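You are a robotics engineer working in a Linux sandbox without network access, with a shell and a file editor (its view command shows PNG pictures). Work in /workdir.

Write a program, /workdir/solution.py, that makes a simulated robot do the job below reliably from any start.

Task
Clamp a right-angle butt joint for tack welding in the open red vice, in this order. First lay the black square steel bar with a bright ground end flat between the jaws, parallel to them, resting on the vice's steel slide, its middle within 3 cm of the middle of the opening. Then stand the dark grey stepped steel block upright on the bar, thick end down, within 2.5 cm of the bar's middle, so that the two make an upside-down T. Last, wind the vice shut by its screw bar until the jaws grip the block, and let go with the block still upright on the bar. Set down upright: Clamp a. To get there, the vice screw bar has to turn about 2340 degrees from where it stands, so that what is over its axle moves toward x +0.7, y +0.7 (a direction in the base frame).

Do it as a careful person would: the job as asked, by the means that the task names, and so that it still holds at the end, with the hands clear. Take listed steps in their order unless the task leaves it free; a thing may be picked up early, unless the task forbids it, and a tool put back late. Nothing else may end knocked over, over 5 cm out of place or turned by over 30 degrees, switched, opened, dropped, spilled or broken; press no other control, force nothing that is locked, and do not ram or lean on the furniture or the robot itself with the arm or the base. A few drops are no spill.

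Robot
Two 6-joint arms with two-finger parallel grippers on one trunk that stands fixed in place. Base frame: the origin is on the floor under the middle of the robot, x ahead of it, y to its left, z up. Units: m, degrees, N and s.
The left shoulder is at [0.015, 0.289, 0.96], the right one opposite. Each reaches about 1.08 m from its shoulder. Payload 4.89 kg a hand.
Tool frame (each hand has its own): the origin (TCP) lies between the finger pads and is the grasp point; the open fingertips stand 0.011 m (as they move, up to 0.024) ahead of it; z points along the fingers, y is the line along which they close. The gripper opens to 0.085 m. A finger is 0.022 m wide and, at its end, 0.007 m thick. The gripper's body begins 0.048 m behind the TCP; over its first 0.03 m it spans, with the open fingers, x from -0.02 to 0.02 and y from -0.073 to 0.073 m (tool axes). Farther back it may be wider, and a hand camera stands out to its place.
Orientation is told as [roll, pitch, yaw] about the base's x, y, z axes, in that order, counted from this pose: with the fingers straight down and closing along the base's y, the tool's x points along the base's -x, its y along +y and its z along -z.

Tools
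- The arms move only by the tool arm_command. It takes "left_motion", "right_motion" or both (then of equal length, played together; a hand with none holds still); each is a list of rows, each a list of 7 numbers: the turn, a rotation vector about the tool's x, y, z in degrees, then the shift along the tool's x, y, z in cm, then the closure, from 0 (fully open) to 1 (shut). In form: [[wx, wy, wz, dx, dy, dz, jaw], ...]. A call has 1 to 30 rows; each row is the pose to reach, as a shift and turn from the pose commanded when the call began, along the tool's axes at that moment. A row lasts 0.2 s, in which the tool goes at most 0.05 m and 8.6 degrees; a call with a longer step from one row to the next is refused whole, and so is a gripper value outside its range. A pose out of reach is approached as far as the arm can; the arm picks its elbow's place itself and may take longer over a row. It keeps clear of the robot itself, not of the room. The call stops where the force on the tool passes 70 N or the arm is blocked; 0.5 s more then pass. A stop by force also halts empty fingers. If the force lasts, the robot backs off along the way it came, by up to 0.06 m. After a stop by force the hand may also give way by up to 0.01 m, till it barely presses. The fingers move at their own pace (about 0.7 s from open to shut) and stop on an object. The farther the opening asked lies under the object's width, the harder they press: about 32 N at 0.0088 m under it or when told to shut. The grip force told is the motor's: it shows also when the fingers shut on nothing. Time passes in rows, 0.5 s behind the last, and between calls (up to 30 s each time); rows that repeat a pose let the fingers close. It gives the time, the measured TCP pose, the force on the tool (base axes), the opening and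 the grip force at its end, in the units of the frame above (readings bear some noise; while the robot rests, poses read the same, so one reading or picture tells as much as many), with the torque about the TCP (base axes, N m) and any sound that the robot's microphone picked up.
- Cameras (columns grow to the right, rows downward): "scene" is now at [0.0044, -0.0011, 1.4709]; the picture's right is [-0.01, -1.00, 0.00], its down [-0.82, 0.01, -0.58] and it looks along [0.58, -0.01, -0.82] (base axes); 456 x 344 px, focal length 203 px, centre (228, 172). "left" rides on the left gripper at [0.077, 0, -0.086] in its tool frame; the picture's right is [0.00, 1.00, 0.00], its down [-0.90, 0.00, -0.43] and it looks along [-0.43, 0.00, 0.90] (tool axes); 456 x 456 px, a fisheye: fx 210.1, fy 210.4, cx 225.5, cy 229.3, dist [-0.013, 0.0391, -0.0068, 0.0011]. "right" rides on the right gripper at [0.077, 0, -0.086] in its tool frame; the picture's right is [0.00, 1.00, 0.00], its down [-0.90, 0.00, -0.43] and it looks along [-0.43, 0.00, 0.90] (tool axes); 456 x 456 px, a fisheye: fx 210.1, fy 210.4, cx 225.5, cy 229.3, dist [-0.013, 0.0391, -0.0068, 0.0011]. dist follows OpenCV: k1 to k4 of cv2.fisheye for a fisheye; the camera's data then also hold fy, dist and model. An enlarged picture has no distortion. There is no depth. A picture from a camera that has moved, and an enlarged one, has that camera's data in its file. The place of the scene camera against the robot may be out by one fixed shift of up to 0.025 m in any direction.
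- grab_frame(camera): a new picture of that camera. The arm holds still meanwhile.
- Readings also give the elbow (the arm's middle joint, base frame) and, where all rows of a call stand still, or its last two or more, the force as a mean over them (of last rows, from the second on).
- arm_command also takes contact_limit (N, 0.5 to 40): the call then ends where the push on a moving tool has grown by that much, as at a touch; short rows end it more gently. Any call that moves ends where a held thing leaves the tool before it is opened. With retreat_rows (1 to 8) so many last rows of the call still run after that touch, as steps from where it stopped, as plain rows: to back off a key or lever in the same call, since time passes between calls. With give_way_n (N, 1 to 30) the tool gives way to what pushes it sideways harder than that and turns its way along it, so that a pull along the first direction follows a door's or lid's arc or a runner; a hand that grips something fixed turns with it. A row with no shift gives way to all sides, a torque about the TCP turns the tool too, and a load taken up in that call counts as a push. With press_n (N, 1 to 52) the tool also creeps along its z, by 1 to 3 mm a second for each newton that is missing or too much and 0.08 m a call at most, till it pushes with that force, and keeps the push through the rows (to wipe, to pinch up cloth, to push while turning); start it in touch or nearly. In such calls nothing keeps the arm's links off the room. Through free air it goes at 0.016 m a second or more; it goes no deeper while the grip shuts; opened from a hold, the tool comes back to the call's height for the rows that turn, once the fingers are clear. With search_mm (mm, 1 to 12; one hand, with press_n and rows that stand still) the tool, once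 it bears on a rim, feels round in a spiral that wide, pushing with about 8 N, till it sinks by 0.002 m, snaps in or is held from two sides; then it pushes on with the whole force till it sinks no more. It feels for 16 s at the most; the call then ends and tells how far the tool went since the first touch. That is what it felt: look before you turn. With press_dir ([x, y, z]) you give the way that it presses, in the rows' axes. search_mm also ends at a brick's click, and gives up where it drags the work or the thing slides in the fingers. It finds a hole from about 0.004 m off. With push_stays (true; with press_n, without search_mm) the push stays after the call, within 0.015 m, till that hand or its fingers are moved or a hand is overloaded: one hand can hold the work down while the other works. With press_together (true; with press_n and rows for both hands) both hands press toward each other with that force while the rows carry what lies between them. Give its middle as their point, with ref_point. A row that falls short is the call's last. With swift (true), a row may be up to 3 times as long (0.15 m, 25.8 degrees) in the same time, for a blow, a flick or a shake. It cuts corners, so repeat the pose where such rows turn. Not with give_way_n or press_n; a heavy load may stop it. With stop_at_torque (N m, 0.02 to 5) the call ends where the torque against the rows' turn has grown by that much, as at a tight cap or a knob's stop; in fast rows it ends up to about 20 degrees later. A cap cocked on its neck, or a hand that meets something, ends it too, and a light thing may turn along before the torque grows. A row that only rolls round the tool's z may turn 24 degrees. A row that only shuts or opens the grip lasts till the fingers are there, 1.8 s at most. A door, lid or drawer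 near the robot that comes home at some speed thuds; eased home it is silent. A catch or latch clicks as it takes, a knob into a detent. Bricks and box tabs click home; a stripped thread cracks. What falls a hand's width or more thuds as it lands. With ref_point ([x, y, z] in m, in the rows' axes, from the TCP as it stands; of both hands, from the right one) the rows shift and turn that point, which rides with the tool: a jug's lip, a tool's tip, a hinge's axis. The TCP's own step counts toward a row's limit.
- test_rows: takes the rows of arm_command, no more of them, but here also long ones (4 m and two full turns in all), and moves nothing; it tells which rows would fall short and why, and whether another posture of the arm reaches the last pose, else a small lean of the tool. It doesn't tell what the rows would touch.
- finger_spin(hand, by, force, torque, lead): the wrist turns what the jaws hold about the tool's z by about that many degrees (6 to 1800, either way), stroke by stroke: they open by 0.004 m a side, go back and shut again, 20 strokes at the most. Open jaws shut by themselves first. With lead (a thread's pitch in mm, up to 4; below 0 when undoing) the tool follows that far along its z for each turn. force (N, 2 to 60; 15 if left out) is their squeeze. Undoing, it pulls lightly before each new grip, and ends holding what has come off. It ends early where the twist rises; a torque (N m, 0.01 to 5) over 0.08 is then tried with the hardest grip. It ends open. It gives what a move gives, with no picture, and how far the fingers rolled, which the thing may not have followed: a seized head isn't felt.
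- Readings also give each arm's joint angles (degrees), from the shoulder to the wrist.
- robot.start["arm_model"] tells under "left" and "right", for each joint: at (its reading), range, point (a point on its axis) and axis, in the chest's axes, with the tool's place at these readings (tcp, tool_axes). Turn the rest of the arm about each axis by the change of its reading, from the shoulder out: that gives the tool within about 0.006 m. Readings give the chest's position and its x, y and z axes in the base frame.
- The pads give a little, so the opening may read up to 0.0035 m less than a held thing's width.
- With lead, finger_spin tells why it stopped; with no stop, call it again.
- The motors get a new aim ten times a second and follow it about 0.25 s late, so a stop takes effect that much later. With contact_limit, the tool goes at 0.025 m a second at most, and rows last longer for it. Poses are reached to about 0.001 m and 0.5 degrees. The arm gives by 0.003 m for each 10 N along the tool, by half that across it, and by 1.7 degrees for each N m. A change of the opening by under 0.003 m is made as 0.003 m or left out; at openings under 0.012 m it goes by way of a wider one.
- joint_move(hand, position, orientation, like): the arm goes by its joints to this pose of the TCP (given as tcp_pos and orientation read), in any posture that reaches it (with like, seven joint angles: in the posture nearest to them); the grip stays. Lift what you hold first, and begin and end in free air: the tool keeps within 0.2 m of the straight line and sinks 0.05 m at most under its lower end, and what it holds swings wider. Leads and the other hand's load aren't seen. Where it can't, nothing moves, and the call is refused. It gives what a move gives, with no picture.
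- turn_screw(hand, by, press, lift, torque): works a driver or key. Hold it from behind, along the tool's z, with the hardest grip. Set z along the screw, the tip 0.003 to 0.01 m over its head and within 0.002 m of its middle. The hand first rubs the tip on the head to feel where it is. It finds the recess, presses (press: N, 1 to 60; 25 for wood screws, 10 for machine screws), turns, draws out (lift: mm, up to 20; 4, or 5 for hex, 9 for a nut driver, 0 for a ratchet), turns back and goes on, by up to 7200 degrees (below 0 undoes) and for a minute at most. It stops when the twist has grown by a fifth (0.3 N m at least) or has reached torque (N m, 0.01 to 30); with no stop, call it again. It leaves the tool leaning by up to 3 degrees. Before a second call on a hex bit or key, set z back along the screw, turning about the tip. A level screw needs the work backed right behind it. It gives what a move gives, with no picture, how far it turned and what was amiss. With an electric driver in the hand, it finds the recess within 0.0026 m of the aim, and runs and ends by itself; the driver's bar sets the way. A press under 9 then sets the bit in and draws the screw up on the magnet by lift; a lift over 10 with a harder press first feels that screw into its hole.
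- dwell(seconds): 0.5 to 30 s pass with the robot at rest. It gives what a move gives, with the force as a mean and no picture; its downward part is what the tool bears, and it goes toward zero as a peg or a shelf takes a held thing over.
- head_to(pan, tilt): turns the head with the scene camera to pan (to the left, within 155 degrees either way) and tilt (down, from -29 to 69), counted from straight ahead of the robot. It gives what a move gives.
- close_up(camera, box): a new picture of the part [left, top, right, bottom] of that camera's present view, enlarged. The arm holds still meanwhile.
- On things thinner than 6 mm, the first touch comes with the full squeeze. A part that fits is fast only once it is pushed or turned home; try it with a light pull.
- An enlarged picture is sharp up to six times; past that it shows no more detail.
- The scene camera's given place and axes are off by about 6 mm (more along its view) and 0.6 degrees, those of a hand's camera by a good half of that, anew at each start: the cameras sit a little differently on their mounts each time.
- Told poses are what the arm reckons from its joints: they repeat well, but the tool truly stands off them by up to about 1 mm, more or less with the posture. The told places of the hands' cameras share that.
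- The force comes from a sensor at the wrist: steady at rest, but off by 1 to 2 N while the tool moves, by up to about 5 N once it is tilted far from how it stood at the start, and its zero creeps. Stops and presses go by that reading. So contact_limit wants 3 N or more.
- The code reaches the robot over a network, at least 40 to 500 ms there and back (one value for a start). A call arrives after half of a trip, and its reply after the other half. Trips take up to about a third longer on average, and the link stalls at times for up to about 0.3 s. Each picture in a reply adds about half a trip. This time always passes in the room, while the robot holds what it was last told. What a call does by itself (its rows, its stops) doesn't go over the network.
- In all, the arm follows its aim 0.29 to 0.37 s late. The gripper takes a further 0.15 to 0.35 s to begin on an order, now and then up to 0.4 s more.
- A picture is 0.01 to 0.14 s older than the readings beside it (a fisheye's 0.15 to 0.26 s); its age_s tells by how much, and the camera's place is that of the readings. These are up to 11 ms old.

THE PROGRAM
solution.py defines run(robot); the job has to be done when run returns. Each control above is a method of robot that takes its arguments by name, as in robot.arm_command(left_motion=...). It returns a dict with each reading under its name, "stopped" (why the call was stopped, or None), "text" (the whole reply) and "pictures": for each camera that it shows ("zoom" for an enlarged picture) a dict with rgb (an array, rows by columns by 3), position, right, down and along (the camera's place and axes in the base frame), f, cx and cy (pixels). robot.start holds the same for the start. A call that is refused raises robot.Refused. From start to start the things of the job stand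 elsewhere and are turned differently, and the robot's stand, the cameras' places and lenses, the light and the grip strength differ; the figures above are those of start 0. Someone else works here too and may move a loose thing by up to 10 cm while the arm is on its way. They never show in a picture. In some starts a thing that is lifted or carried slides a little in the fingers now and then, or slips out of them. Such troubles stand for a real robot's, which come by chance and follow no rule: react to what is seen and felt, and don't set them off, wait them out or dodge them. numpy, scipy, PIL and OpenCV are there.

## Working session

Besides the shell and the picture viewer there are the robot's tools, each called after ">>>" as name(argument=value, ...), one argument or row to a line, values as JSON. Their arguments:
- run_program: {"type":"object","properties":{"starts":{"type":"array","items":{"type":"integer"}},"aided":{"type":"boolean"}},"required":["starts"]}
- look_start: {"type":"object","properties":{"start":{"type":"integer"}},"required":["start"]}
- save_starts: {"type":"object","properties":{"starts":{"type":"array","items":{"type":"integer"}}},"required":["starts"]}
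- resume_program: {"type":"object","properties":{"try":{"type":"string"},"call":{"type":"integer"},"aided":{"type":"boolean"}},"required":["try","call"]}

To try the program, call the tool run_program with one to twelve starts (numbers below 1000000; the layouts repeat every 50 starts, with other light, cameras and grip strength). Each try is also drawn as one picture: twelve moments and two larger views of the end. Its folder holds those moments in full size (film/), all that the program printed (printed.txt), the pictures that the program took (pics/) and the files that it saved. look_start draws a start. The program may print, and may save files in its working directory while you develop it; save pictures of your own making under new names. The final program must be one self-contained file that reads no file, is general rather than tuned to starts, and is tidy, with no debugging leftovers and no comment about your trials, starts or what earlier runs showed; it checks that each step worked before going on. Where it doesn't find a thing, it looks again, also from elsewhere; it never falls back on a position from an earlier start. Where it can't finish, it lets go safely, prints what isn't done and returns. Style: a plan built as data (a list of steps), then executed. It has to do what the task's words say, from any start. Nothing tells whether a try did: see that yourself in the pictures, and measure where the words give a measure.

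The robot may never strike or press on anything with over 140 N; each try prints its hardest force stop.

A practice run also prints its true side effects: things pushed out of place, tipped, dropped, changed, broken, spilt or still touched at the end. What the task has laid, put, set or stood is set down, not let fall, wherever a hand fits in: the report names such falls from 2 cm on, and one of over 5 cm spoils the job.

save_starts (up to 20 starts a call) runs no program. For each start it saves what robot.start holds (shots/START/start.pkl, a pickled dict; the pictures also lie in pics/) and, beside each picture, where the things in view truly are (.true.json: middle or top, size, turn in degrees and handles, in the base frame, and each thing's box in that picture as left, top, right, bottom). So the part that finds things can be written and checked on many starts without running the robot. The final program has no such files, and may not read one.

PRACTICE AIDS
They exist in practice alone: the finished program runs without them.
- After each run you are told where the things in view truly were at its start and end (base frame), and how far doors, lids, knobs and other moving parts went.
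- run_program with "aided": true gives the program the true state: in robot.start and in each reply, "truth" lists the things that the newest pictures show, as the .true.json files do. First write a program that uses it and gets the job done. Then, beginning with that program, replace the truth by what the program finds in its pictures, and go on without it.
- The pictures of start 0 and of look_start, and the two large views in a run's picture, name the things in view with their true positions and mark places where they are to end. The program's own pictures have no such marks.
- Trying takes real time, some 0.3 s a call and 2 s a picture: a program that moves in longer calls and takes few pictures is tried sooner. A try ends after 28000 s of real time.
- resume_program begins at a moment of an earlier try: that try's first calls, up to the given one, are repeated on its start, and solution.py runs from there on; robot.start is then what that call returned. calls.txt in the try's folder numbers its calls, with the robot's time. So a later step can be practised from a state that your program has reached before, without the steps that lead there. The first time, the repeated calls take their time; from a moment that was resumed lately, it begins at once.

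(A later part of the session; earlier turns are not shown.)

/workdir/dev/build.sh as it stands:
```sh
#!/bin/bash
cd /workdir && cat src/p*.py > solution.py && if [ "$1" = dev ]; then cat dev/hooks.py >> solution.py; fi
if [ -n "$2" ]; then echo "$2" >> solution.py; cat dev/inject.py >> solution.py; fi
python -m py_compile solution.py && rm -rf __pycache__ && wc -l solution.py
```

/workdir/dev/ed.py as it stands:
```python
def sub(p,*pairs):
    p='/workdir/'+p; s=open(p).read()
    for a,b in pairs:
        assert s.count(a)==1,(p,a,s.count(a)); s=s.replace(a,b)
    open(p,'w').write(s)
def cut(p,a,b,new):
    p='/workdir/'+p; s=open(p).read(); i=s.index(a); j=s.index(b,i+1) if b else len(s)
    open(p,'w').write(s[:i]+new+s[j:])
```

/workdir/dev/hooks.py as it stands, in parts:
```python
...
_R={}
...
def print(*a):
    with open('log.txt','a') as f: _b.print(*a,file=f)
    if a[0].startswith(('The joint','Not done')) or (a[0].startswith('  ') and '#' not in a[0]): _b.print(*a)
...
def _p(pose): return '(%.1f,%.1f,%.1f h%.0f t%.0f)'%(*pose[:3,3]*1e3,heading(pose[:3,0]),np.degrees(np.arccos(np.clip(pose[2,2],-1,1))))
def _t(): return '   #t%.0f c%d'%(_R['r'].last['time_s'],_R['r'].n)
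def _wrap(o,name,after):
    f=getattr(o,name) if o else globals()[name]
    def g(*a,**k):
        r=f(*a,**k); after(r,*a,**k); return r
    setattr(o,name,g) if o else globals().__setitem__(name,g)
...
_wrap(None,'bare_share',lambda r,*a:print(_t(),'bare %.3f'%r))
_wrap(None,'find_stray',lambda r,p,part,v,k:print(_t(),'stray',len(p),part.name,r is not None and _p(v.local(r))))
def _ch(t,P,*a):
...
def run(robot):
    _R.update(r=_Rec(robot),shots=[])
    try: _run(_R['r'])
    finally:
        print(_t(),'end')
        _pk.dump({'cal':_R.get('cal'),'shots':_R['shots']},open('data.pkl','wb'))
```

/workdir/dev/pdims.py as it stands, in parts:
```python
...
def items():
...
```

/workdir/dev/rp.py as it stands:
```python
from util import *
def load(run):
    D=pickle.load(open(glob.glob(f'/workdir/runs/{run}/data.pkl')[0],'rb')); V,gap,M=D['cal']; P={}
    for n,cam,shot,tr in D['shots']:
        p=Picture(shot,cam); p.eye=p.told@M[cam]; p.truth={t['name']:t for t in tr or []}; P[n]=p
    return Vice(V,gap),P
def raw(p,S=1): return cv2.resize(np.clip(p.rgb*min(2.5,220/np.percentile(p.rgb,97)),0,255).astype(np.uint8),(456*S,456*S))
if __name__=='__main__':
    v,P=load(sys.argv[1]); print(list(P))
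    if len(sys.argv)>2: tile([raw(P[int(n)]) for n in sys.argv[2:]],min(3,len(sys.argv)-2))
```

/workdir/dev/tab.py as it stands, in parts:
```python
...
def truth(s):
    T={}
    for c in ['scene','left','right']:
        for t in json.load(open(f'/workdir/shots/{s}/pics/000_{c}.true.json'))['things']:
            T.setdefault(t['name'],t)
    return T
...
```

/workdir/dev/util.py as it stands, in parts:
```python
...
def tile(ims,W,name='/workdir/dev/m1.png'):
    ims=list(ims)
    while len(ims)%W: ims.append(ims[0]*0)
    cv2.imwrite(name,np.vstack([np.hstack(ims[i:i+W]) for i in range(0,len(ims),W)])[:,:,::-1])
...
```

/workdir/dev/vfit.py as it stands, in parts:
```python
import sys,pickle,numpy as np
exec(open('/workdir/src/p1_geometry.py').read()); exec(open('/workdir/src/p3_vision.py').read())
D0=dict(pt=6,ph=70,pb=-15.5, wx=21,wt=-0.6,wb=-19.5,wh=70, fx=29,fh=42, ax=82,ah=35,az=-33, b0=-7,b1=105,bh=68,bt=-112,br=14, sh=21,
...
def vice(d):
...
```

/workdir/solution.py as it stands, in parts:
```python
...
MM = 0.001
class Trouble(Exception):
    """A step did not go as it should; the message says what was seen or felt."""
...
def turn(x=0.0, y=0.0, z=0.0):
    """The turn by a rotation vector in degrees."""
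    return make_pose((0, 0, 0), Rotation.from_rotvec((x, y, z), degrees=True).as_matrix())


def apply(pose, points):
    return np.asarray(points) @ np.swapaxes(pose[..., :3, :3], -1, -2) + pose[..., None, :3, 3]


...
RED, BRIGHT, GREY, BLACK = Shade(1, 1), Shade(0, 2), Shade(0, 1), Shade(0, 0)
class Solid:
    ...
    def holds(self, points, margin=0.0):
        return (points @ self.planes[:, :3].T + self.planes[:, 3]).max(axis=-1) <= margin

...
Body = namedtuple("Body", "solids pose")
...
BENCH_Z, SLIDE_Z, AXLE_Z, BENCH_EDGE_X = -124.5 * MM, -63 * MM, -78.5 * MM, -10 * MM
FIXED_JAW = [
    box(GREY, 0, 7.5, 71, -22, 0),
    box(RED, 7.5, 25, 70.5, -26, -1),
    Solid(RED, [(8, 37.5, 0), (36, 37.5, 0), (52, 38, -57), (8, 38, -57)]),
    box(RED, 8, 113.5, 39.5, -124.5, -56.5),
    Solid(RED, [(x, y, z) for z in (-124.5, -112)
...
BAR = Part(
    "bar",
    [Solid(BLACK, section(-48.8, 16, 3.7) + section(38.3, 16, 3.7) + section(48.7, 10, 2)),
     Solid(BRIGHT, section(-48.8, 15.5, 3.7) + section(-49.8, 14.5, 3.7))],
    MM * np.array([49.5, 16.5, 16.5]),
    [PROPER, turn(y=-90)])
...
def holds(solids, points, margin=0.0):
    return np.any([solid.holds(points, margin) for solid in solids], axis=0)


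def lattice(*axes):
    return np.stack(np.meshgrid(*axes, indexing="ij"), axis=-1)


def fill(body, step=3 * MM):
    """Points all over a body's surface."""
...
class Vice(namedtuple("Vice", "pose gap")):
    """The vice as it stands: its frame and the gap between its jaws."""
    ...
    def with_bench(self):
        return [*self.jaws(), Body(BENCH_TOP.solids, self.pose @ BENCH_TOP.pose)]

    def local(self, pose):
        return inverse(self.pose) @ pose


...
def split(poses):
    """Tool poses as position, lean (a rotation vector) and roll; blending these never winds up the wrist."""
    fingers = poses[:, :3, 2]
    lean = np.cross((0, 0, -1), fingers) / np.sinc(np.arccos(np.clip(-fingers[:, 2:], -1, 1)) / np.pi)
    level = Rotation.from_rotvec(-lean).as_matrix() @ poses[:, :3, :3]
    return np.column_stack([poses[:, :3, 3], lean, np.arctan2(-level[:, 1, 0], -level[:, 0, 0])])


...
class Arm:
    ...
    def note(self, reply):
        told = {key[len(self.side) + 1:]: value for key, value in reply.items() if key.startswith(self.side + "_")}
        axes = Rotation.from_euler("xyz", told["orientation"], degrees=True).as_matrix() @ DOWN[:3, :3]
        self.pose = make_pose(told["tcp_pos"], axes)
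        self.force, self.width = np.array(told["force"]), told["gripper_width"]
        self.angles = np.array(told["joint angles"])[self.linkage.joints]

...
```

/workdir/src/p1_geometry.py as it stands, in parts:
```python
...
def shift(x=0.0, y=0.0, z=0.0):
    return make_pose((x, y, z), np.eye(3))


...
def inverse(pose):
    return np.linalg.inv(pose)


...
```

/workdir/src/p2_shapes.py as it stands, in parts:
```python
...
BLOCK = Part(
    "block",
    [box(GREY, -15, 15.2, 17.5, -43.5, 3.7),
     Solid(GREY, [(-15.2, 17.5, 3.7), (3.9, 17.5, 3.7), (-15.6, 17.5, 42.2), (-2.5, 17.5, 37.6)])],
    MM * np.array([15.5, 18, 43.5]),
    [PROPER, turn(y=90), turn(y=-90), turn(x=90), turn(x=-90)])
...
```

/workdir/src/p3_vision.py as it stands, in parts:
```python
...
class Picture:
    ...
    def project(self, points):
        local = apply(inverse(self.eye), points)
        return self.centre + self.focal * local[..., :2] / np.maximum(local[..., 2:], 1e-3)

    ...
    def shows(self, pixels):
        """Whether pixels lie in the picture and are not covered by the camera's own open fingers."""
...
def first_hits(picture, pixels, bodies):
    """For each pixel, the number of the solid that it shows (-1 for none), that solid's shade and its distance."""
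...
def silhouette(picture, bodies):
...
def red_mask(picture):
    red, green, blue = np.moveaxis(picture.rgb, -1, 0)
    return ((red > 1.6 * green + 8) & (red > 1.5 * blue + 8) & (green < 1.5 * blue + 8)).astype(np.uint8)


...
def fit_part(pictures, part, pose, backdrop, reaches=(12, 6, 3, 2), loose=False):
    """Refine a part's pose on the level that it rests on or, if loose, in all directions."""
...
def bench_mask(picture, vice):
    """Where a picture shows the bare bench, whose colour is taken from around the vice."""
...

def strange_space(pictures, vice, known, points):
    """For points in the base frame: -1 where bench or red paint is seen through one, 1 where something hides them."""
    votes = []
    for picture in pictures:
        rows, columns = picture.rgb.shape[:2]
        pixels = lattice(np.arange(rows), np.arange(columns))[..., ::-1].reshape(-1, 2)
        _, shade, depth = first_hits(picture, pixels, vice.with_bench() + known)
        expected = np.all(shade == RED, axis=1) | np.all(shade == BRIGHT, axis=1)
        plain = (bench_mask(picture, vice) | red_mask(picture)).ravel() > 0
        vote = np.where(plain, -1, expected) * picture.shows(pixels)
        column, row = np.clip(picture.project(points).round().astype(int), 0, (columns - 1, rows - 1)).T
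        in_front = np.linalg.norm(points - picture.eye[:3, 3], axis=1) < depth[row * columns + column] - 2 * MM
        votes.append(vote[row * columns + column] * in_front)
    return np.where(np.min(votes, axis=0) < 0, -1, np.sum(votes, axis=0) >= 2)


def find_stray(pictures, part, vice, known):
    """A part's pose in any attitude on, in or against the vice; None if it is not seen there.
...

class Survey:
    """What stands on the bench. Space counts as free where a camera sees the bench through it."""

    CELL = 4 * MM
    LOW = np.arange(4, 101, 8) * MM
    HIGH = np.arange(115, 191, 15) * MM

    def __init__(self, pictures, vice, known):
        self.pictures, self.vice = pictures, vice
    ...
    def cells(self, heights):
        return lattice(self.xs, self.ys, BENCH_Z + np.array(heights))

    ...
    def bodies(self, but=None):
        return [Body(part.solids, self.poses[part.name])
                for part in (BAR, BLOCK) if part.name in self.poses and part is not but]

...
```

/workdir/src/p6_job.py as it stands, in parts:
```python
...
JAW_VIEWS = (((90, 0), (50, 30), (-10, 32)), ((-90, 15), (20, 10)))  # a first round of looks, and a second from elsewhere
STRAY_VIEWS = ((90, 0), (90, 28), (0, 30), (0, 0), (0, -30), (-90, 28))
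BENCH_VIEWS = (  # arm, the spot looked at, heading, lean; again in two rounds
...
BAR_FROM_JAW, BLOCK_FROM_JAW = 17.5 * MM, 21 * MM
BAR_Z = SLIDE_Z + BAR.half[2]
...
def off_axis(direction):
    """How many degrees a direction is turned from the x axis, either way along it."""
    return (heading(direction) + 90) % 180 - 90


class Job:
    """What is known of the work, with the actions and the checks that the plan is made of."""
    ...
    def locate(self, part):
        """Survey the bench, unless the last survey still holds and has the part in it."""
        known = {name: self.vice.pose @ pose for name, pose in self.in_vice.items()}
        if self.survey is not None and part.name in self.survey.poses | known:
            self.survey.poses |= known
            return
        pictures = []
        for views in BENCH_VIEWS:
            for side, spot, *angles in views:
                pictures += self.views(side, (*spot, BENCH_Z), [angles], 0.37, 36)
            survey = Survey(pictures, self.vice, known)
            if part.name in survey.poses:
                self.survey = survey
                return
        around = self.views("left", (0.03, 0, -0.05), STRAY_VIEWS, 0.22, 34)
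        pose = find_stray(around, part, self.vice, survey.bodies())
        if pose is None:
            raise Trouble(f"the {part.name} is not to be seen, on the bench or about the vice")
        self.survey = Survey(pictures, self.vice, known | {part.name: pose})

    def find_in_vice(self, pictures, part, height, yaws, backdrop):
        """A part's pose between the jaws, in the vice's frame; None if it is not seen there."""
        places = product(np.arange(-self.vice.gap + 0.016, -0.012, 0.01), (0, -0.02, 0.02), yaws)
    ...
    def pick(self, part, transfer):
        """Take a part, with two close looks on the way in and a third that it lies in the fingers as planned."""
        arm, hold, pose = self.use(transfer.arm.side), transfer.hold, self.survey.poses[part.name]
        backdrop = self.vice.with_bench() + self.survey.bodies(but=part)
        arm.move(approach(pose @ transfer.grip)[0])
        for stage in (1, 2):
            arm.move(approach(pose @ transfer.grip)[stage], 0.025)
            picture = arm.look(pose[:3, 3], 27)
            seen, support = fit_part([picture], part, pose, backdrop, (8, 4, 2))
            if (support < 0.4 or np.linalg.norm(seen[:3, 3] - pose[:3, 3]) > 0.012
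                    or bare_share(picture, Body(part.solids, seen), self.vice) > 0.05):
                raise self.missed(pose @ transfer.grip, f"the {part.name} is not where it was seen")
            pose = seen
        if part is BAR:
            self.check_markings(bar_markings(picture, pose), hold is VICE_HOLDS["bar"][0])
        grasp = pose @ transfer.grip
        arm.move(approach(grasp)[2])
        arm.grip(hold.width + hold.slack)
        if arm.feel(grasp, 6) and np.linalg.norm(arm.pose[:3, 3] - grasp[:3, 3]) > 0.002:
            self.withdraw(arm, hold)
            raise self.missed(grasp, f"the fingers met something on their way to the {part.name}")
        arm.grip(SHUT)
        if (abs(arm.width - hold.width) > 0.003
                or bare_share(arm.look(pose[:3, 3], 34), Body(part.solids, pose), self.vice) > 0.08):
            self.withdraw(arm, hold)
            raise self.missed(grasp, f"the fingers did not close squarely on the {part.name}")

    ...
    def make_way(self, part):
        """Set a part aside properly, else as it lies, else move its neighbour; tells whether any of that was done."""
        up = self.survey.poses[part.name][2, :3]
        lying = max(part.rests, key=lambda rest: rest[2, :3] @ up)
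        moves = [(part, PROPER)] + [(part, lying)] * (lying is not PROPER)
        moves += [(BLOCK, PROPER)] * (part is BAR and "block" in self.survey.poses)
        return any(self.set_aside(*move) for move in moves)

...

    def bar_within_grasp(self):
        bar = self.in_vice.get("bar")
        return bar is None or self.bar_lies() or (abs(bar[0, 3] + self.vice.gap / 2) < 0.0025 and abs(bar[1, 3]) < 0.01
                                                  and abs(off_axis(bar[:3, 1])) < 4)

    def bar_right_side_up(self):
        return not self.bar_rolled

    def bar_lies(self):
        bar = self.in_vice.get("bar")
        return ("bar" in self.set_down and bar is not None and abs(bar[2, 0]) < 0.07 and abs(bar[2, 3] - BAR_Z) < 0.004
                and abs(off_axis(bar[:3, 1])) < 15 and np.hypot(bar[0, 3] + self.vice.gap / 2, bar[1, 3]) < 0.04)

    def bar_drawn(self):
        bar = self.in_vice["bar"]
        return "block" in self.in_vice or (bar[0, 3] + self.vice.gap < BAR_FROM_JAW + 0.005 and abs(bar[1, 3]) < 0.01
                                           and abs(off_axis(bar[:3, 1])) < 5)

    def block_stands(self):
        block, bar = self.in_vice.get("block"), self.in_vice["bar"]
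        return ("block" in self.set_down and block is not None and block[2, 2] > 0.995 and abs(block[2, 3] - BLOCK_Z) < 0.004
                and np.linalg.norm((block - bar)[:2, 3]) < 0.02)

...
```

View /workdir/dev/m1.png

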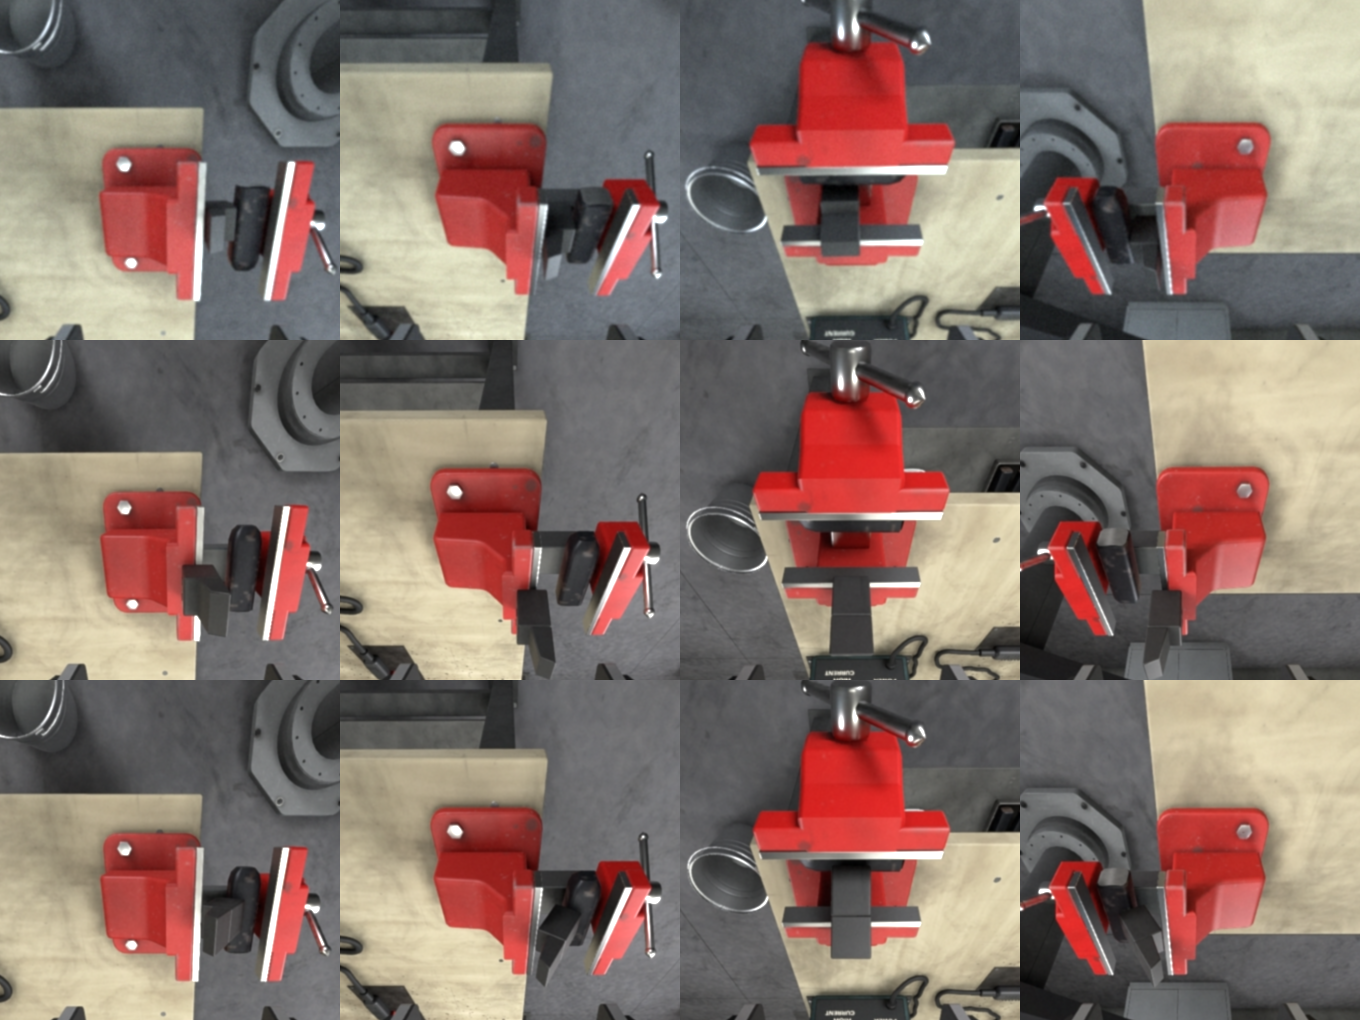

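```bash
cd /workdir/dev; python - <<'E'
from ed import *
cut('src/p3_vision.py','def strange_space','class Survey','''class Search:
    """A search for a part in any attitude on, in or against the vice, where it hides bench or red paint."""

    CELL, CORNER = 4 * MM, np.array([-0.12, -0.17, BENCH_Z - 0.01])

    def __init__(self, pictures, part, vice, known):
        self.pictures, self.part, self.vice, self.backdrop = pictures, part, vice, vice.with_bench() + known
        self.maps = [self.compare(picture) for picture in pictures]
        self.cells = self.CORNER + self.CELL * lattice(np.arange(80), np.arange(86), np.arange(60))
        votes = [self.votes(picture, *maps) for picture, maps in zip(pictures, self.maps)]
        empty = (np.min(votes, axis=0) < 0) | holds(FIXED_JAW, self.cells) | (self.cells[..., 2] < BENCH_Z)
        self.filled = np.where(empty, -1.0, np.sum(votes, axis=0) >= 2)

    def compare(self, picture):
        """For each pixel a vote, -1 where bench or paint shows and 1 where it should, and the distance to the backdrop."""
        size = picture.rgb.shape[:2]
        pixels = lattice(*map(np.arange, size))[..., ::-1].reshape(-1, 2)
        _, shade, depth = first_hits(picture, pixels, self.backdrop)
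        expected = np.all(shade == RED, axis=1) | np.all(shade == BRIGHT, axis=1)
        vote = np.where((bench_mask(picture, self.vice) | red_mask(picture)).ravel(), -1, expected) * picture.shows(pixels)
        return vote.reshape(size), depth.reshape(size)

    def votes(self, picture, vote, depth):
        points = apply(self.vice.pose, self.cells)
        column, row = np.moveaxis(np.clip(picture.project(points).round().astype(int), 0, np.array(vote.shape[::-1]) - 1), -1, 0)
        return vote[row, column] * (np.linalg.norm(points - picture.eye[:3, 3], axis=-1) < depth[row, column] - 2 * MM)

    def guesses(self):
        """Poses that start at random and climb, by random steps, to where they lie in filled space."""
        random, probes = np.random.default_rng(0), fill(Body(self.part.solids, np.eye(4)), 10 * MM)
        seeds = self.cells[ndimage.uniform_filter(self.filled, 5) > 0.6]
        if not len(seeds):
            return []

        def merits(poses):
            places = (apply(poses, probes) - self.CORNER) / self.CELL
            return ndimage.map_coordinates(self.filled, places.T, order=1, cval=-1).mean(axis=0)

        poses = np.tile(np.eye(4), (400, 1, 1))
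        poses[:, :3, 3] = random.choice(seeds, len(poses))
        for spread in np.geomspace(1, 0.04, 100):
            moved = poses.copy()
            moved[:, :3, 3] += random.normal(0, 0.015 * spread, (len(poses), 3))
            moved[:, :3, :3] @= Rotation.from_rotvec(random.normal(0, spread, (len(poses), 3))).as_matrix()
            poses = np.where((merits(moved) > merits(poses))[:, None, None], moved, poses)
        return self.vice.pose @ poses[np.argsort(-merits(poses))[:160:4]]

    def explained(self, pose):
        """The sum of the votes that the part would cover in this pose."""
        total, body = 0, Body(self.part.solids, pose)
        for picture, (vote, depth) in zip(self.pictures, self.maps):
            row, column = np.nonzero(silhouette(picture, [body]))
            total += vote[row, column] @ (first_hits(picture, np.column_stack([column, row]), [body])[2] < depth[row, column])
        return total

    def pose(self):
        """The part's pose, or None if it is not seen."""
        fits = [fit_part(self.pictures, self.part, guess, self.backdrop, (8, 5, 3, 2), True) for guess in self.guesses()]
        poses = [pose for pose, support in fits if support > 0.6]
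        if not poses:
            return None
        pose = max(poses, key=self.explained)
        rolls = range(0, 360, 90) if self.part is BAR else [0]
        return max((pose @ turn(x=roll) for roll in rolls), key=lambda rolled: rolled[2, 2])


''')
sub('src/p6_job.py',
("pose = find_stray(around, part, self.vice, survey.bodies())","pose = Search(around, part, self.vice, survey.bodies()).pose()"),
("""        self.survey = Survey(pictures, self.vice, known | {part.name: pose})
""","""        self.survey = Survey(pictures, self.vice, known | {part.name: pose})
        if not self.make_way(part):
            raise Trouble(f"no hand gets the {part.name} off the vice")
"""),
("STRAY_VIEWS = ((90, 0), (90, 28), (0, 30), (0, 0), (0, -30), (-90, 28))","STRAY_VIEWS = ((90, 0), (90, 28), (55, 35), (25, 30), (0, 0), (-15, 35), (-50, 35), (-90, 28))"),
(""">= 0.05):""" if 0 else "Body(part.solids, seen), self.vice) > 0.05","Body(part.solids, seen), self.vice) > 0.12"),
("Body(part.solids, pose), self.vice) > 0.08","Body(part.solids, pose), self.vice) > 0.12"),
)
cut('src/p6_job.py','    def bar_within_grasp','    def block_stands','''    def bar_within_grasp(self):
        bar = self.in_vice.get("bar")
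        return bar is None or self.bar_lies() or (abs(bar[0, 3] + self.vice.gap / 2) < 0.003 and abs(bar[1, 3]) < 0.01)

    def bar_right_side_up(self):
        return not self.bar_rolled

    def bar_lies(self):
        bar = self.in_vice.get("bar")
        return (bar is not None and "bar" in self.set_down and abs(bar[2, 0]) < 0.07 and abs(bar[2, 3] - BAR_Z) < 0.004
                and abs(off_axis(bar[:3, 1])) < (12 if "block" in self.in_vice else 6)
                and np.hypot(bar[0, 3] + self.vice.gap / 2, bar[1, 3]) < 0.03)

    def bar_drawn(self):
        x, y = self.in_vice["bar"][:2, 3]
        return "block" in self.in_vice or (x + self.vice.gap < BAR_FROM_JAW + 0.005 and abs(y) < 0.01)

''')
sub('dev/hooks.py',("_wrap(None,'find_stray',lambda r,p,part,v,k:print(_t(),'stray',len(p),part.name,r is not None and _p(v.local(r))))","_wrap(Search,'pose',lambda r,S:print(_t(),'stray',len(S.pictures),S.part.name,r is not None and _p(S.vice.local(r))))"))
E
cat > resume.py <<'E'
# usage: resume.py RUN "python statements on job j"  -> solution.py that restores the job's state after a resume
import sys,pickle,base64,subprocess,re
run=sys.argv[1]; s=int(run.split('start')[1])
D=pickle.load(open(f'/workdir/runs/{run}/data.pkl','rb')); st=D.get('start') or pickle.load(open(f'/workdir/shots/{s}/start.pkl','rb'))
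st={k:v for k,v in st.items() if k!='truth'}; st['pictures']={k:{**p,'rgb':[0]*456} for k,p in st['pictures'].items()}
subprocess.run(['/workdir/dev/build.sh','dev'])
open('/workdir/solution.py','a').write(f'''
import base64
_st,_cal=_pk.loads(base64.b64decode({base64.b64encode(pickle.dumps((st,D['cal'])))!r}))
_init=Job.__init__
def _i(j,robot):
    robot.start=_st; _init(j,robot); now=robot.dwell(seconds=0.5); _R['cal']=_cal
    for a in j.arms.values(): a.note(now); a.mount=_cal[2][a.side]
    j.vice,j.calibrated=Vice(_cal[0],_cal[1]),True
    {sys.argv[2]}
Job.__init__=_i
''')
E
sed -i "s/_pk.dump({'cal':_R.get('cal'),/_pk.dump({'start':{k:v for k,v in _R['r'].start.items()},'cal':_R.get('cal'),/" hooks.py
python resume.py 015_start26 "j.set_down={'bar'}; j.inspect()"; python -c "import numpy; print(numpy.__version__)"; sed -n '596,600p' ../runs/015_start26/calls.txt | cut -c1-120
```

```text
1393 solution.py
2.3.5
596 1158.7 s arm_command
597 1160.0 s dwell
598 1160.2 s close_up
599 1163.8 s arm_command
600 1165.1 s arm_command
```

>>> resume_program(
  try="015_start26",
  call=598,
  aided=true,
)

```text
start 26: the program crashed; ended at 1161 s after 0 calls; force stops 0; side effects: none; picture: runs/016_start26/film.png
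truly, at the start (base frame, m): ground steel billet middle [0.932, -0.07, 0.736], turned -45.0 degrees; vice jaw middle [0.544, -0.007, 0.79], slid to 0.07 (shut 0.0, open 0.08); spare clamp jaw middle [0.868, 0.153, 0.763], turned 17.0 degrees; vice screw bar middle [0.491, 0.046, 0.766], turned to 4200.0 degrees (shut 0.0, open 200.0); current dial middle [0.846, -0.337, 0.83], turned to 0.0 degrees (shut 0.0, open 180.0); welder power switch middle [0.916, -0.266, 0.83], turned to 0.0 degrees (shut 0.0, open 90.0); hand welding shield middle [1.025, -0.459, 1.039], turned -135.0 degrees
truly, at the end (base frame, m): ground steel billet middle [0.556, -0.019, 0.798], turned 134.0 degrees; vice jaw middle [0.544, -0.007, 0.79], slid to 0.07 (shut 0.0, open 0.08); spare clamp jaw middle [0.582, -0.045, 0.85], turned -45.0 degrees; vice screw bar middle [0.491, 0.046, 0.766], turned to 4200.0 degrees (shut 0.0, open 200.0)
truly, parts that move: vice jaw slides from 0 (shut) to 80 (open) mm: 70 at the start, 70 to 70 on the way, 70 at the end; vice screw bar turns from 0 (shut) to 200 (open) degrees: 4200 at the start, 4200 to 4200 on the way, 4200 at the end; current dial turns from 0 (shut) to 180 (open) degrees: 0 at the start, 0 to 0 on the way, 0 at the end; welder power switch turns from 0 (shut) to 90 (open) degrees: 0 at the start, 0 to 0 on the way, 0 at the end; welding tool arm slides from 0 (shut) to 68 (open) mm: -0 at the start, -0 to -0 on the way, -0 at the end; welding arm outer link turns from 0 (shut) to -200 (open) degrees: 0 at the start, 0 to 0 on the way, 0 at the end; torch trigger slides from 0 (shut) to 6 (open) mm: -0 at the start, -0 to -0 on the way, -0 at the end
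Traceback (most recent call last):
  File "solution.py", line 1390, in run
    try: _run(_R['r'])
         ~~~~^^^^^^^^^
  File "solution.py", line 1315, in run
    job, tries = Job(robot), Counter()
                 ~~~^^^^^^^
  File "solution.py", line 1399, in _i
    robot.start=_st; _init(j,robot); now=robot.dwell(seconds=0.5); _R['cal']=_cal
                     ~~~~~^^^^^^^^^
  File "solution.py", line 952, in __init__
    self.arms = {side: Arm(robot, side) for side in PARKED}
                       ~~~^^^^^^^^^^^^^
  File "solution.py", line 649, in __init__
    self.camera = inverse(self.pose) @ Picture(self.lens, side).told
                                       ~~~~~~~^^^^^^^^^^^^^^^^^
  File "solution.py", line 186, in __init__
    self.rgb = cv2.GaussianBlur(shot["rgb"].astype(np.float32), (0, 0), 0.8)
                                ^^^^^^^^^^^^^^^^^^
AttributeError: 'list' object has no attribute 'astype'
```

```bash
cd /workdir/dev; sed -i "s/'rgb':\[0\]\*456/'rgb':p['rgb'][:,:2].copy()/" resume.py; python resume.py 015_start26 "j.set_down={'bar'}; j.inspect()"
```

```text
1393 solution.py
```

>>> resume_program(
  try="015_start26",
  call=598,
  aided=true,
)

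```text
start 26: the program ran to its end; ended at 2146 s after 472 calls; force stops 0; side effects: none; picture: runs/017_start26/film.png
truly, at the start (base frame, m): ground steel billet middle [0.932, -0.07, 0.736], turned -45.0 degrees; vice jaw middle [0.544, -0.007, 0.79], slid to 0.07 (shut 0.0, open 0.08); spare clamp jaw middle [0.868, 0.153, 0.763], turned 17.0 degrees; vice screw bar middle [0.491, 0.046, 0.766], turned to 4200.0 degrees (shut 0.0, open 200.0); current dial middle [0.846, -0.337, 0.83], turned to 0.0 degrees (shut 0.0, open 180.0); welder power switch middle [0.916, -0.266, 0.83], turned to 0.0 degrees (shut 0.0, open 90.0); hand welding shield middle [1.025, -0.459, 1.039], turned -135.0 degrees
truly, at the end (base frame, m): ground steel billet middle [0.584, -0.047, 0.798], turned 134.0 degrees; vice jaw middle [0.573, -0.035, 0.79], slid to 0.0295 (shut 0.0, open 0.08); spare clamp jaw middle [0.582, -0.045, 0.858], turned -45.0 degrees; vice screw bar middle [0.52, 0.018, 0.766], turned to 1770.2 degrees (shut 0.0, open 200.0)
truly, parts that move: vice jaw slides from 0 (shut) to 80 (open) mm: 70 at the start, 29.5 to 70 on the way, 29.5 at the end; vice screw bar turns from 0 (shut) to 200 (open) degrees: 4200 at the start, 1770.2 to 4200 on the way, 1770.2 at the end; current dial turns from 0 (shut) to 180 (open) degrees: 0 at the start, 0 to 0 on the way, 0 at the end; welder power switch turns from 0 (shut) to 90 (open) degrees: 0 at the start, 0 to 0 on the way, 0 at the end; welding tool arm slides from 0 (shut) to 68 (open) mm: -0 at the start, -0 to -0 on the way, -0 at the end; welding arm outer link turns from 0 (shut) to -200 (open) degrees: 0 at the start, 0 to 0 on the way, 0 at the end; torch trigger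 slides from 0 (shut) to 6 (open) mm: -0 at the start, -0 to -0 on the way, -0 at the end
  the block is not to be seen, on the bench or about the vice
  the fingers did not close squarely on the block
  the fingers did not close squarely on the block
The joint is clamped.
```

```bash
cd /workdir; cat > dev/lg.sh <<'E'
#!/bin/bash
for r in "$@"; do echo "== $r"; grep -v -e find_in_vice -e '^find the' -e '^measure' -e '^turn a bar' -e '^lay the' -e '^stand the' -e '^draw the' -e '^wind the' -e test_rows -e 'bare 0.0[0-4]' -e 'sup 0.9' -e 'inspect gap 7.*{}' -e 'plan .* none' /workdir/runs/$r/log.txt | sed -e 's/^ *#//' -e 's/; the commanded pose.*//' | cut -c1-140; done
E
dev/lg.sh $(ls runs | tail -1); cd dev; python resume.py 015_start25 "j.set_down={'bar'}; j.inspect()"
```

```text
== 017_start26
t1178 c13 inspect gap 71.4 {'bar': '(-53.0,-0.5,-46.1 h-90 t1)'}
t1213 c33 survey 4 {'bar': '(-53.0,-0.5,-46.1 h-90 t1)'}
t1248 c50 survey 8 {'bar': '(-53.0,-0.5,-46.1 h-90 t1)'}
t1295 c83 stray 8 block False
  the block is not to be seen, on the bench or about the vice
t1333 c98 inspect gap 71.4 {'bar': '(-52.8,-0.6,-46.3 h-90 t1)'}
t1369 c118 survey 4 {'bar': '(-52.8,-0.6,-46.3 h-90 t1)'}
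t1402 c135 survey 8 {'bar': '(-52.8,-0.6,-46.3 h-90 t1)'}
t1449 c168 stray 8 block (-15.8,-0.9,6.4 h-2 t30)
t1449 c168 survey 8 {'bar': '(-52.8,-0.6,-46.3 h-90 t1)', 'block': '(-15.8,-0.9,6.4 h-2 t30)'}
t1473 c172 plan block right h178 lean0 hold(0,36,7,t0) via(50,0) hi92 goal(90,180) c-10
  the fingers did not close squarely on the block
t1531 c200 inspect gap 71.4 {'bar': '(-53.3,-0.7,-46.2 h-91 t0)'}
t1565 c220 survey 4 {'bar': '(-53.3,-0.7,-46.2 h-91 t0)'}
t1598 c237 survey 8 {'bar': '(-53.3,-0.7,-46.2 h-91 t0)'}
t1646 c270 stray 8 block (-15.9,-1.1,6.0 h-1 t30)
t1646 c270 survey 8 {'bar': '(-53.3,-0.7,-46.2 h-91 t0)', 'block': '(-15.9,-1.1,6.0 h-1 t30)'}
t1668 c274 plan block left h-1 lean0 hold(0,36,7,t0) via(50,0) hi93 goal(90,180) c-10
t1686 c278 pick block d [-0.6  0.1  0. ] sup 0.73
t1689 c281 pick block d [ 0.3 -0.6  0. ] sup 0.76
  the fingers did not close squarely on the block
t1724 c302 inspect gap 71.4 {'bar': '(-53.0,-0.5,-46.4 h-91 t1)'}
t1759 c322 survey 4 {'bar': '(-53.0,-0.5,-46.4 h-91 t1)'}
t1794 c339 survey 8 {'bar': '(-53.0,-0.5,-46.4 h-91 t1)'}
t1840 c372 stray 8 block (-15.9,-1.3,5.7 h-1 t29)
t1840 c372 survey 8 {'bar': '(-53.0,-0.5,-46.4 h-91 t1)', 'block': '(-15.9,-1.3,5.7 h-1 t29)'}
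t1864 c376 plan block right h179 lean25 hold(0,36,7,t0) via(50,0) hi93 goal(90,180) c6
t1885 c380 pick block d [ 2.1 -1.9  0. ] sup 0.69
t1888 c383 pick block d [ 1.4 -1.4  0. ] sup 0.84
t1898 c389 picked block 0.0385 31.4
t1913 c394 lower 1.8 [ 0.5 -0.7 -5. ] 0.0385
t1926 c401 plan block left h-1 lean0 hold(0,36,0,t0) via(90,150) hi180 goal(-50,-1) c-14
t1956 c414 picked block 0.036 32.4
t1970 c419 lower 0.8 [ 0.3  0.8 -5.5] 0.036
t1991 c434 inspect gap 71.4 {'bar': '(-53.2,-0.5,-46.1 h-91 t0)', 'block': '(-51.0,-1.1,13.0 h0 t0)'}
t2138 c469 inspect gap 31.1 {'bar': '(-13.8,-0.4,-46.6 h-89 t1)', 'block': '(-16.4,-1.0,13.4 h1 t1)'}
The joint is clamped.
t2145 c472 end
1393 solution.py
```

>>> resume_program(
  try="015_start25",
  call=265,
  aided=true,
)

```text
start 25: the program ran to its end; ended at 1912 s after 625 calls; force stops 0; side effects: none; picture: runs/018_start25/film.png
truly, at the start (base frame, m): ground steel billet middle [0.888, -0.054, 0.736], turned -45.0 degrees; vice jaw middle [0.509, -0.042, 0.79], slid to 0.07 (shut 0.0, open 0.08); spare clamp jaw middle [0.727, -0.024, 0.763], turned 99.0 degrees; vice screw bar middle [0.456, 0.011, 0.766], turned to 4200.0 degrees (shut 0.0, open 200.0); current dial middle [0.811, -0.372, 0.83], turned to 0.0 degrees (shut 0.0, open 180.0); welder power switch middle [0.881, -0.301, 0.83], turned to 0.0 degrees (shut 0.0, open 90.0); hand welding shield middle [0.99, -0.495, 1.039], turned -135.0 degrees
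truly, at the end (base frame, m): ground steel billet middle [0.548, -0.079, 0.798], turned -46.0 degrees; vice jaw middle [0.537, -0.071, 0.79], slid to 0.0295 (shut 0.0, open 0.08); spare clamp jaw middle [0.547, -0.079, 0.858], turned 135.0 degrees; vice screw bar middle [0.485, -0.018, 0.766], turned to 1769.7 degrees (shut 0.0, open 200.0)
truly, parts that move: vice jaw slides from 0 (shut) to 80 (open) mm: 70 at the start, 29.5 to 70 on the way, 29.5 at the end; vice screw bar turns from 0 (shut) to 200 (open) degrees: 4200 at the start, 1769.7 to 4200 on the way, 1769.7 at the end; current dial turns from 0 (shut) to 180 (open) degrees: 0 at the start, 0 to 0 on the way, 0 at the end; welder power switch turns from 0 (shut) to 90 (open) degrees: 0 at the start, 0 to 0 on the way, 0 at the end; welding tool arm slides from 0 (shut) to 68 (open) mm: -0 at the start, -0 to -0 on the way, -0 at the end; welding arm outer link turns from 0 (shut) to -200 (open) degrees: 0 at the start, 0 to 0 on the way, 0 at the end; torch trigger slides from 0 (shut) to 6 (open) mm: -0 at the start, -0 to -0 on the way, -0 at the end
  the block is not to be seen, on the bench or about the vice
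  the block is not to be seen, on the bench or about the vice
  the block is not to be seen, on the bench or about the vice
  the fingers did not close squarely on the block
  the block is not to be seen, on the bench or about the vice
The joint is clamped.
```

```bash
cd /workdir; dev/lg.sh $(ls runs | tail -1)
```

```text
== 018_start25
t582 c13 inspect gap 71.8 {'bar': '(-56.4,1.2,-47.0 h89 t1)'}
t621 c33 survey 4 {'bar': '(-56.4,1.2,-47.0 h89 t1)'}
t659 c50 survey 8 {'bar': '(-56.4,1.2,-47.0 h89 t1)'}
t711 c83 stray 8 block False
  the block is not to be seen, on the bench or about the vice
t748 c98 inspect gap 71.8 {'bar': '(-56.5,1.0,-46.7 h89 t1)'}
t786 c118 survey 4 {'bar': '(-56.5,1.0,-46.7 h89 t1)'}
t822 c135 survey 8 {'bar': '(-56.5,1.0,-46.7 h89 t1)'}
t874 c168 stray 8 block False
  the block is not to be seen, on the bench or about the vice
t911 c183 inspect gap 71.8 {'bar': '(-56.5,1.0,-46.8 h89 t1)'}
t950 c203 survey 4 {'bar': '(-56.5,1.0,-46.8 h89 t1)'}
t987 c220 survey 8 {'bar': '(-56.5,1.0,-46.8 h89 t1)'}
t1042 c253 stray 8 block False
  the block is not to be seen, on the bench or about the vice
t1080 c268 inspect gap 71.8 {'bar': '(-56.4,1.2,-47.0 h89 t1)'}
t1117 c288 survey 4 {'bar': '(-56.4,1.2,-47.0 h89 t1)'}
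t1154 c305 survey 8 {'bar': '(-56.4,1.2,-47.0 h89 t1)'}
t1207 c338 stray 8 block (-19.5,-11.3,-19.4 h-179 t1)
t1207 c338 survey 8 {'bar': '(-56.4,1.2,-47.0 h89 t1)', 'block': '(-19.5,-11.3,-19.4 h-179 t1)'}
t1228 c342 plan block left h1 lean0 hold(0,36,7,t0) via(50,0) hi118 goal(90,180) c-24
t1247 c346 pick block d [-0.2 -1.   0. ] sup 0.74
  the fingers did not close squarely on the block
t1293 c370 inspect gap 71.8 {'bar': '(-56.3,1.0,-47.1 h89 t1)'}
t1332 c390 survey 4 {'bar': '(-56.3,1.0,-47.1 h89 t1)'}
t1369 c407 survey 8 {'bar': '(-56.3,1.0,-47.1 h89 t1)'}
t1421 c440 stray 8 block False
  the block is not to be seen, on the bench or about the vice
t1462 c455 inspect gap 71.8 {'bar': '(-56.5,1.1,-46.9 h89 t1)'}
t1500 c475 survey 4 {'bar': '(-56.5,1.1,-46.9 h89 t1)'}
t1536 c492 survey 8 {'bar': '(-56.5,1.1,-46.9 h89 t1)'}
t1592 c525 stray 8 block (-19.6,-11.3,-19.0 h-180 t2)
t1592 c525 survey 8 {'bar': '(-56.5,1.1,-46.9 h89 t1)', 'block': '(-19.6,-11.3,-19.0 h-180 t2)'}
t1612 c529 plan block right h-180 lean0 hold(0,36,7,t0) via(50,0) hi118 goal(90,180) c-24
t1645 c542 picked block 0.0384 21.9
t1661 c547 lower 1.3 [-0.2  0.2 -5.5] 0.0384
t1676 c554 plan block left h0 lean0 hold(0,36,0,t0) via(90,150) hi180 goal(-51,1) c-14
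t1707 c567 picked block 0.036 23.1
t1722 c572 lower 0.7 [-1.6 -0.2 -4.5] 0.036
t1747 c587 inspect gap 71.8 {'bar': '(-56.5,1.2,-46.3 h89 t1)', 'block': '(-50.4,-0.0,13.7 h-180 t1)'}
t1904 c622 inspect gap 31.9 {'bar': '(-16.0,1.1,-45.7 h88 t1)', 'block': '(-15.8,0.1,13.7 h-180 t0)'}
The joint is clamped.
t1912 c625 end
```

```bash
cd /workdir/dev; grep -h -A8 'plan block .*hold(0,3[06],7' ../runs/01[2-5]*/log.txt | grep -e 'plan block [lr]' -e picked | grep -B1 picked | cut -c1-90 | head -20; cat > t13.py <<'E'
from rp import *
def stray(run,n,part=BLOCK,count=8,skip=0):
    v,P=load(run); pics=[P[k] for k in P if k<=n]; pics=pics[-count-skip:][:count]
    tb=pics[0].truth.get('ground steel billet'); known=[]
    if part is BLOCK: known=[Body(BAR.solids,max((fit_part(pics,BAR,shift(*tb['centre'])@turn(z=tb['yaw']+y),v.with_bench(),(3,2)) for y in (90,-90)),key=lambda f:f[1])[0])]
    t0=time.time(); S=Search(pics,part,v,known); q=S.pose(); t=pics[-1].truth.get('ground steel billet' if part is BAR else 'spare clamp jaw')
    print(run,n,'%.0fs'%(time.time()-t0),'seed %.2f'%ndimage.uniform_filter(S.filled,5).max(),(S.filled>0).sum(),t and (apply(inverse(v.pose),[t['centre']])[0]*1e3).round(),t and (t['yaw'],t['tilt']),q is not None and ((v.local(q)[:3,3]*1e3).round(1),v.local(q)[2,:3].round(2),round(fit_part(pics,part,q,S.backdrop,(2,),True)[1],2),S.explained(q)),flush=True)
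    return S
if __name__=='__main__':
    ims=[]
    for r,n in (('018_start25',83),('017_start26',83)):
        S=stray(r,n)
        for p,(vote,_) in zip(S.pictures,S.maps):
            im=raw(p); im[vote>0]=im[vote>0]*0.5+(0,120,0); im[vote<0]=im[vote<0]*0.6+(0,0,100); ims.append(im[70:370,80:380])
    tile(ims,4)
E
OMP_NUM_THREADS=1 python t13.py
```

```text
   #t1360 c748 plan block right h140 lean35 hold(0,30,7,t0) via(270,0) hi55 goal(270,0) c3
   #t1384 c759 picked block 0.032 22.5
   #t1407 c769 plan block right h5 lean0 hold(0,36,0,t0) via(210,0) hi180 goal(-50,-1) c-7
   #t1435 c780 picked block 0.036 22.8
   #t681 c402 plan block right h176 lean0 hold(0,36,7,t0) via(240,60) hi30 goal(240,60) c-
   #t714 c413 picked block 0.0361 29.5
   #t735 c423 plan block right h41 lean0 hold(0,36,7,t0) via(240,0) hi30 goal(240,0) c-73
   #t763 c434 picked block 0.0361 30.0
   #t782 c444 plan block right h41 lean45 hold(0,36,7,t0) via(240,60) hi58 goal(240,60) c6
   #t803 c455 picked block 0.0361 30.2
   #t826 c465 plan block right h-49 lean0 hold(0,36,0,t0) via(90,150) hi180 goal(-51,0) c-
   #t854 c476 picked block 0.0361 29.8
018_start25 83 8s seed 1.00 3739 [-20. -10. -20.] (136.0, 0) False
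017_start26 83 7s seed 1.00 3633 [-15.  -1.   4.] (-45.0, 30) (array([-15.9,  -0.9,   6.5]), array([-0.49, -0.01,  0.87]), np.float64(0.74), np.int64(7736))
```

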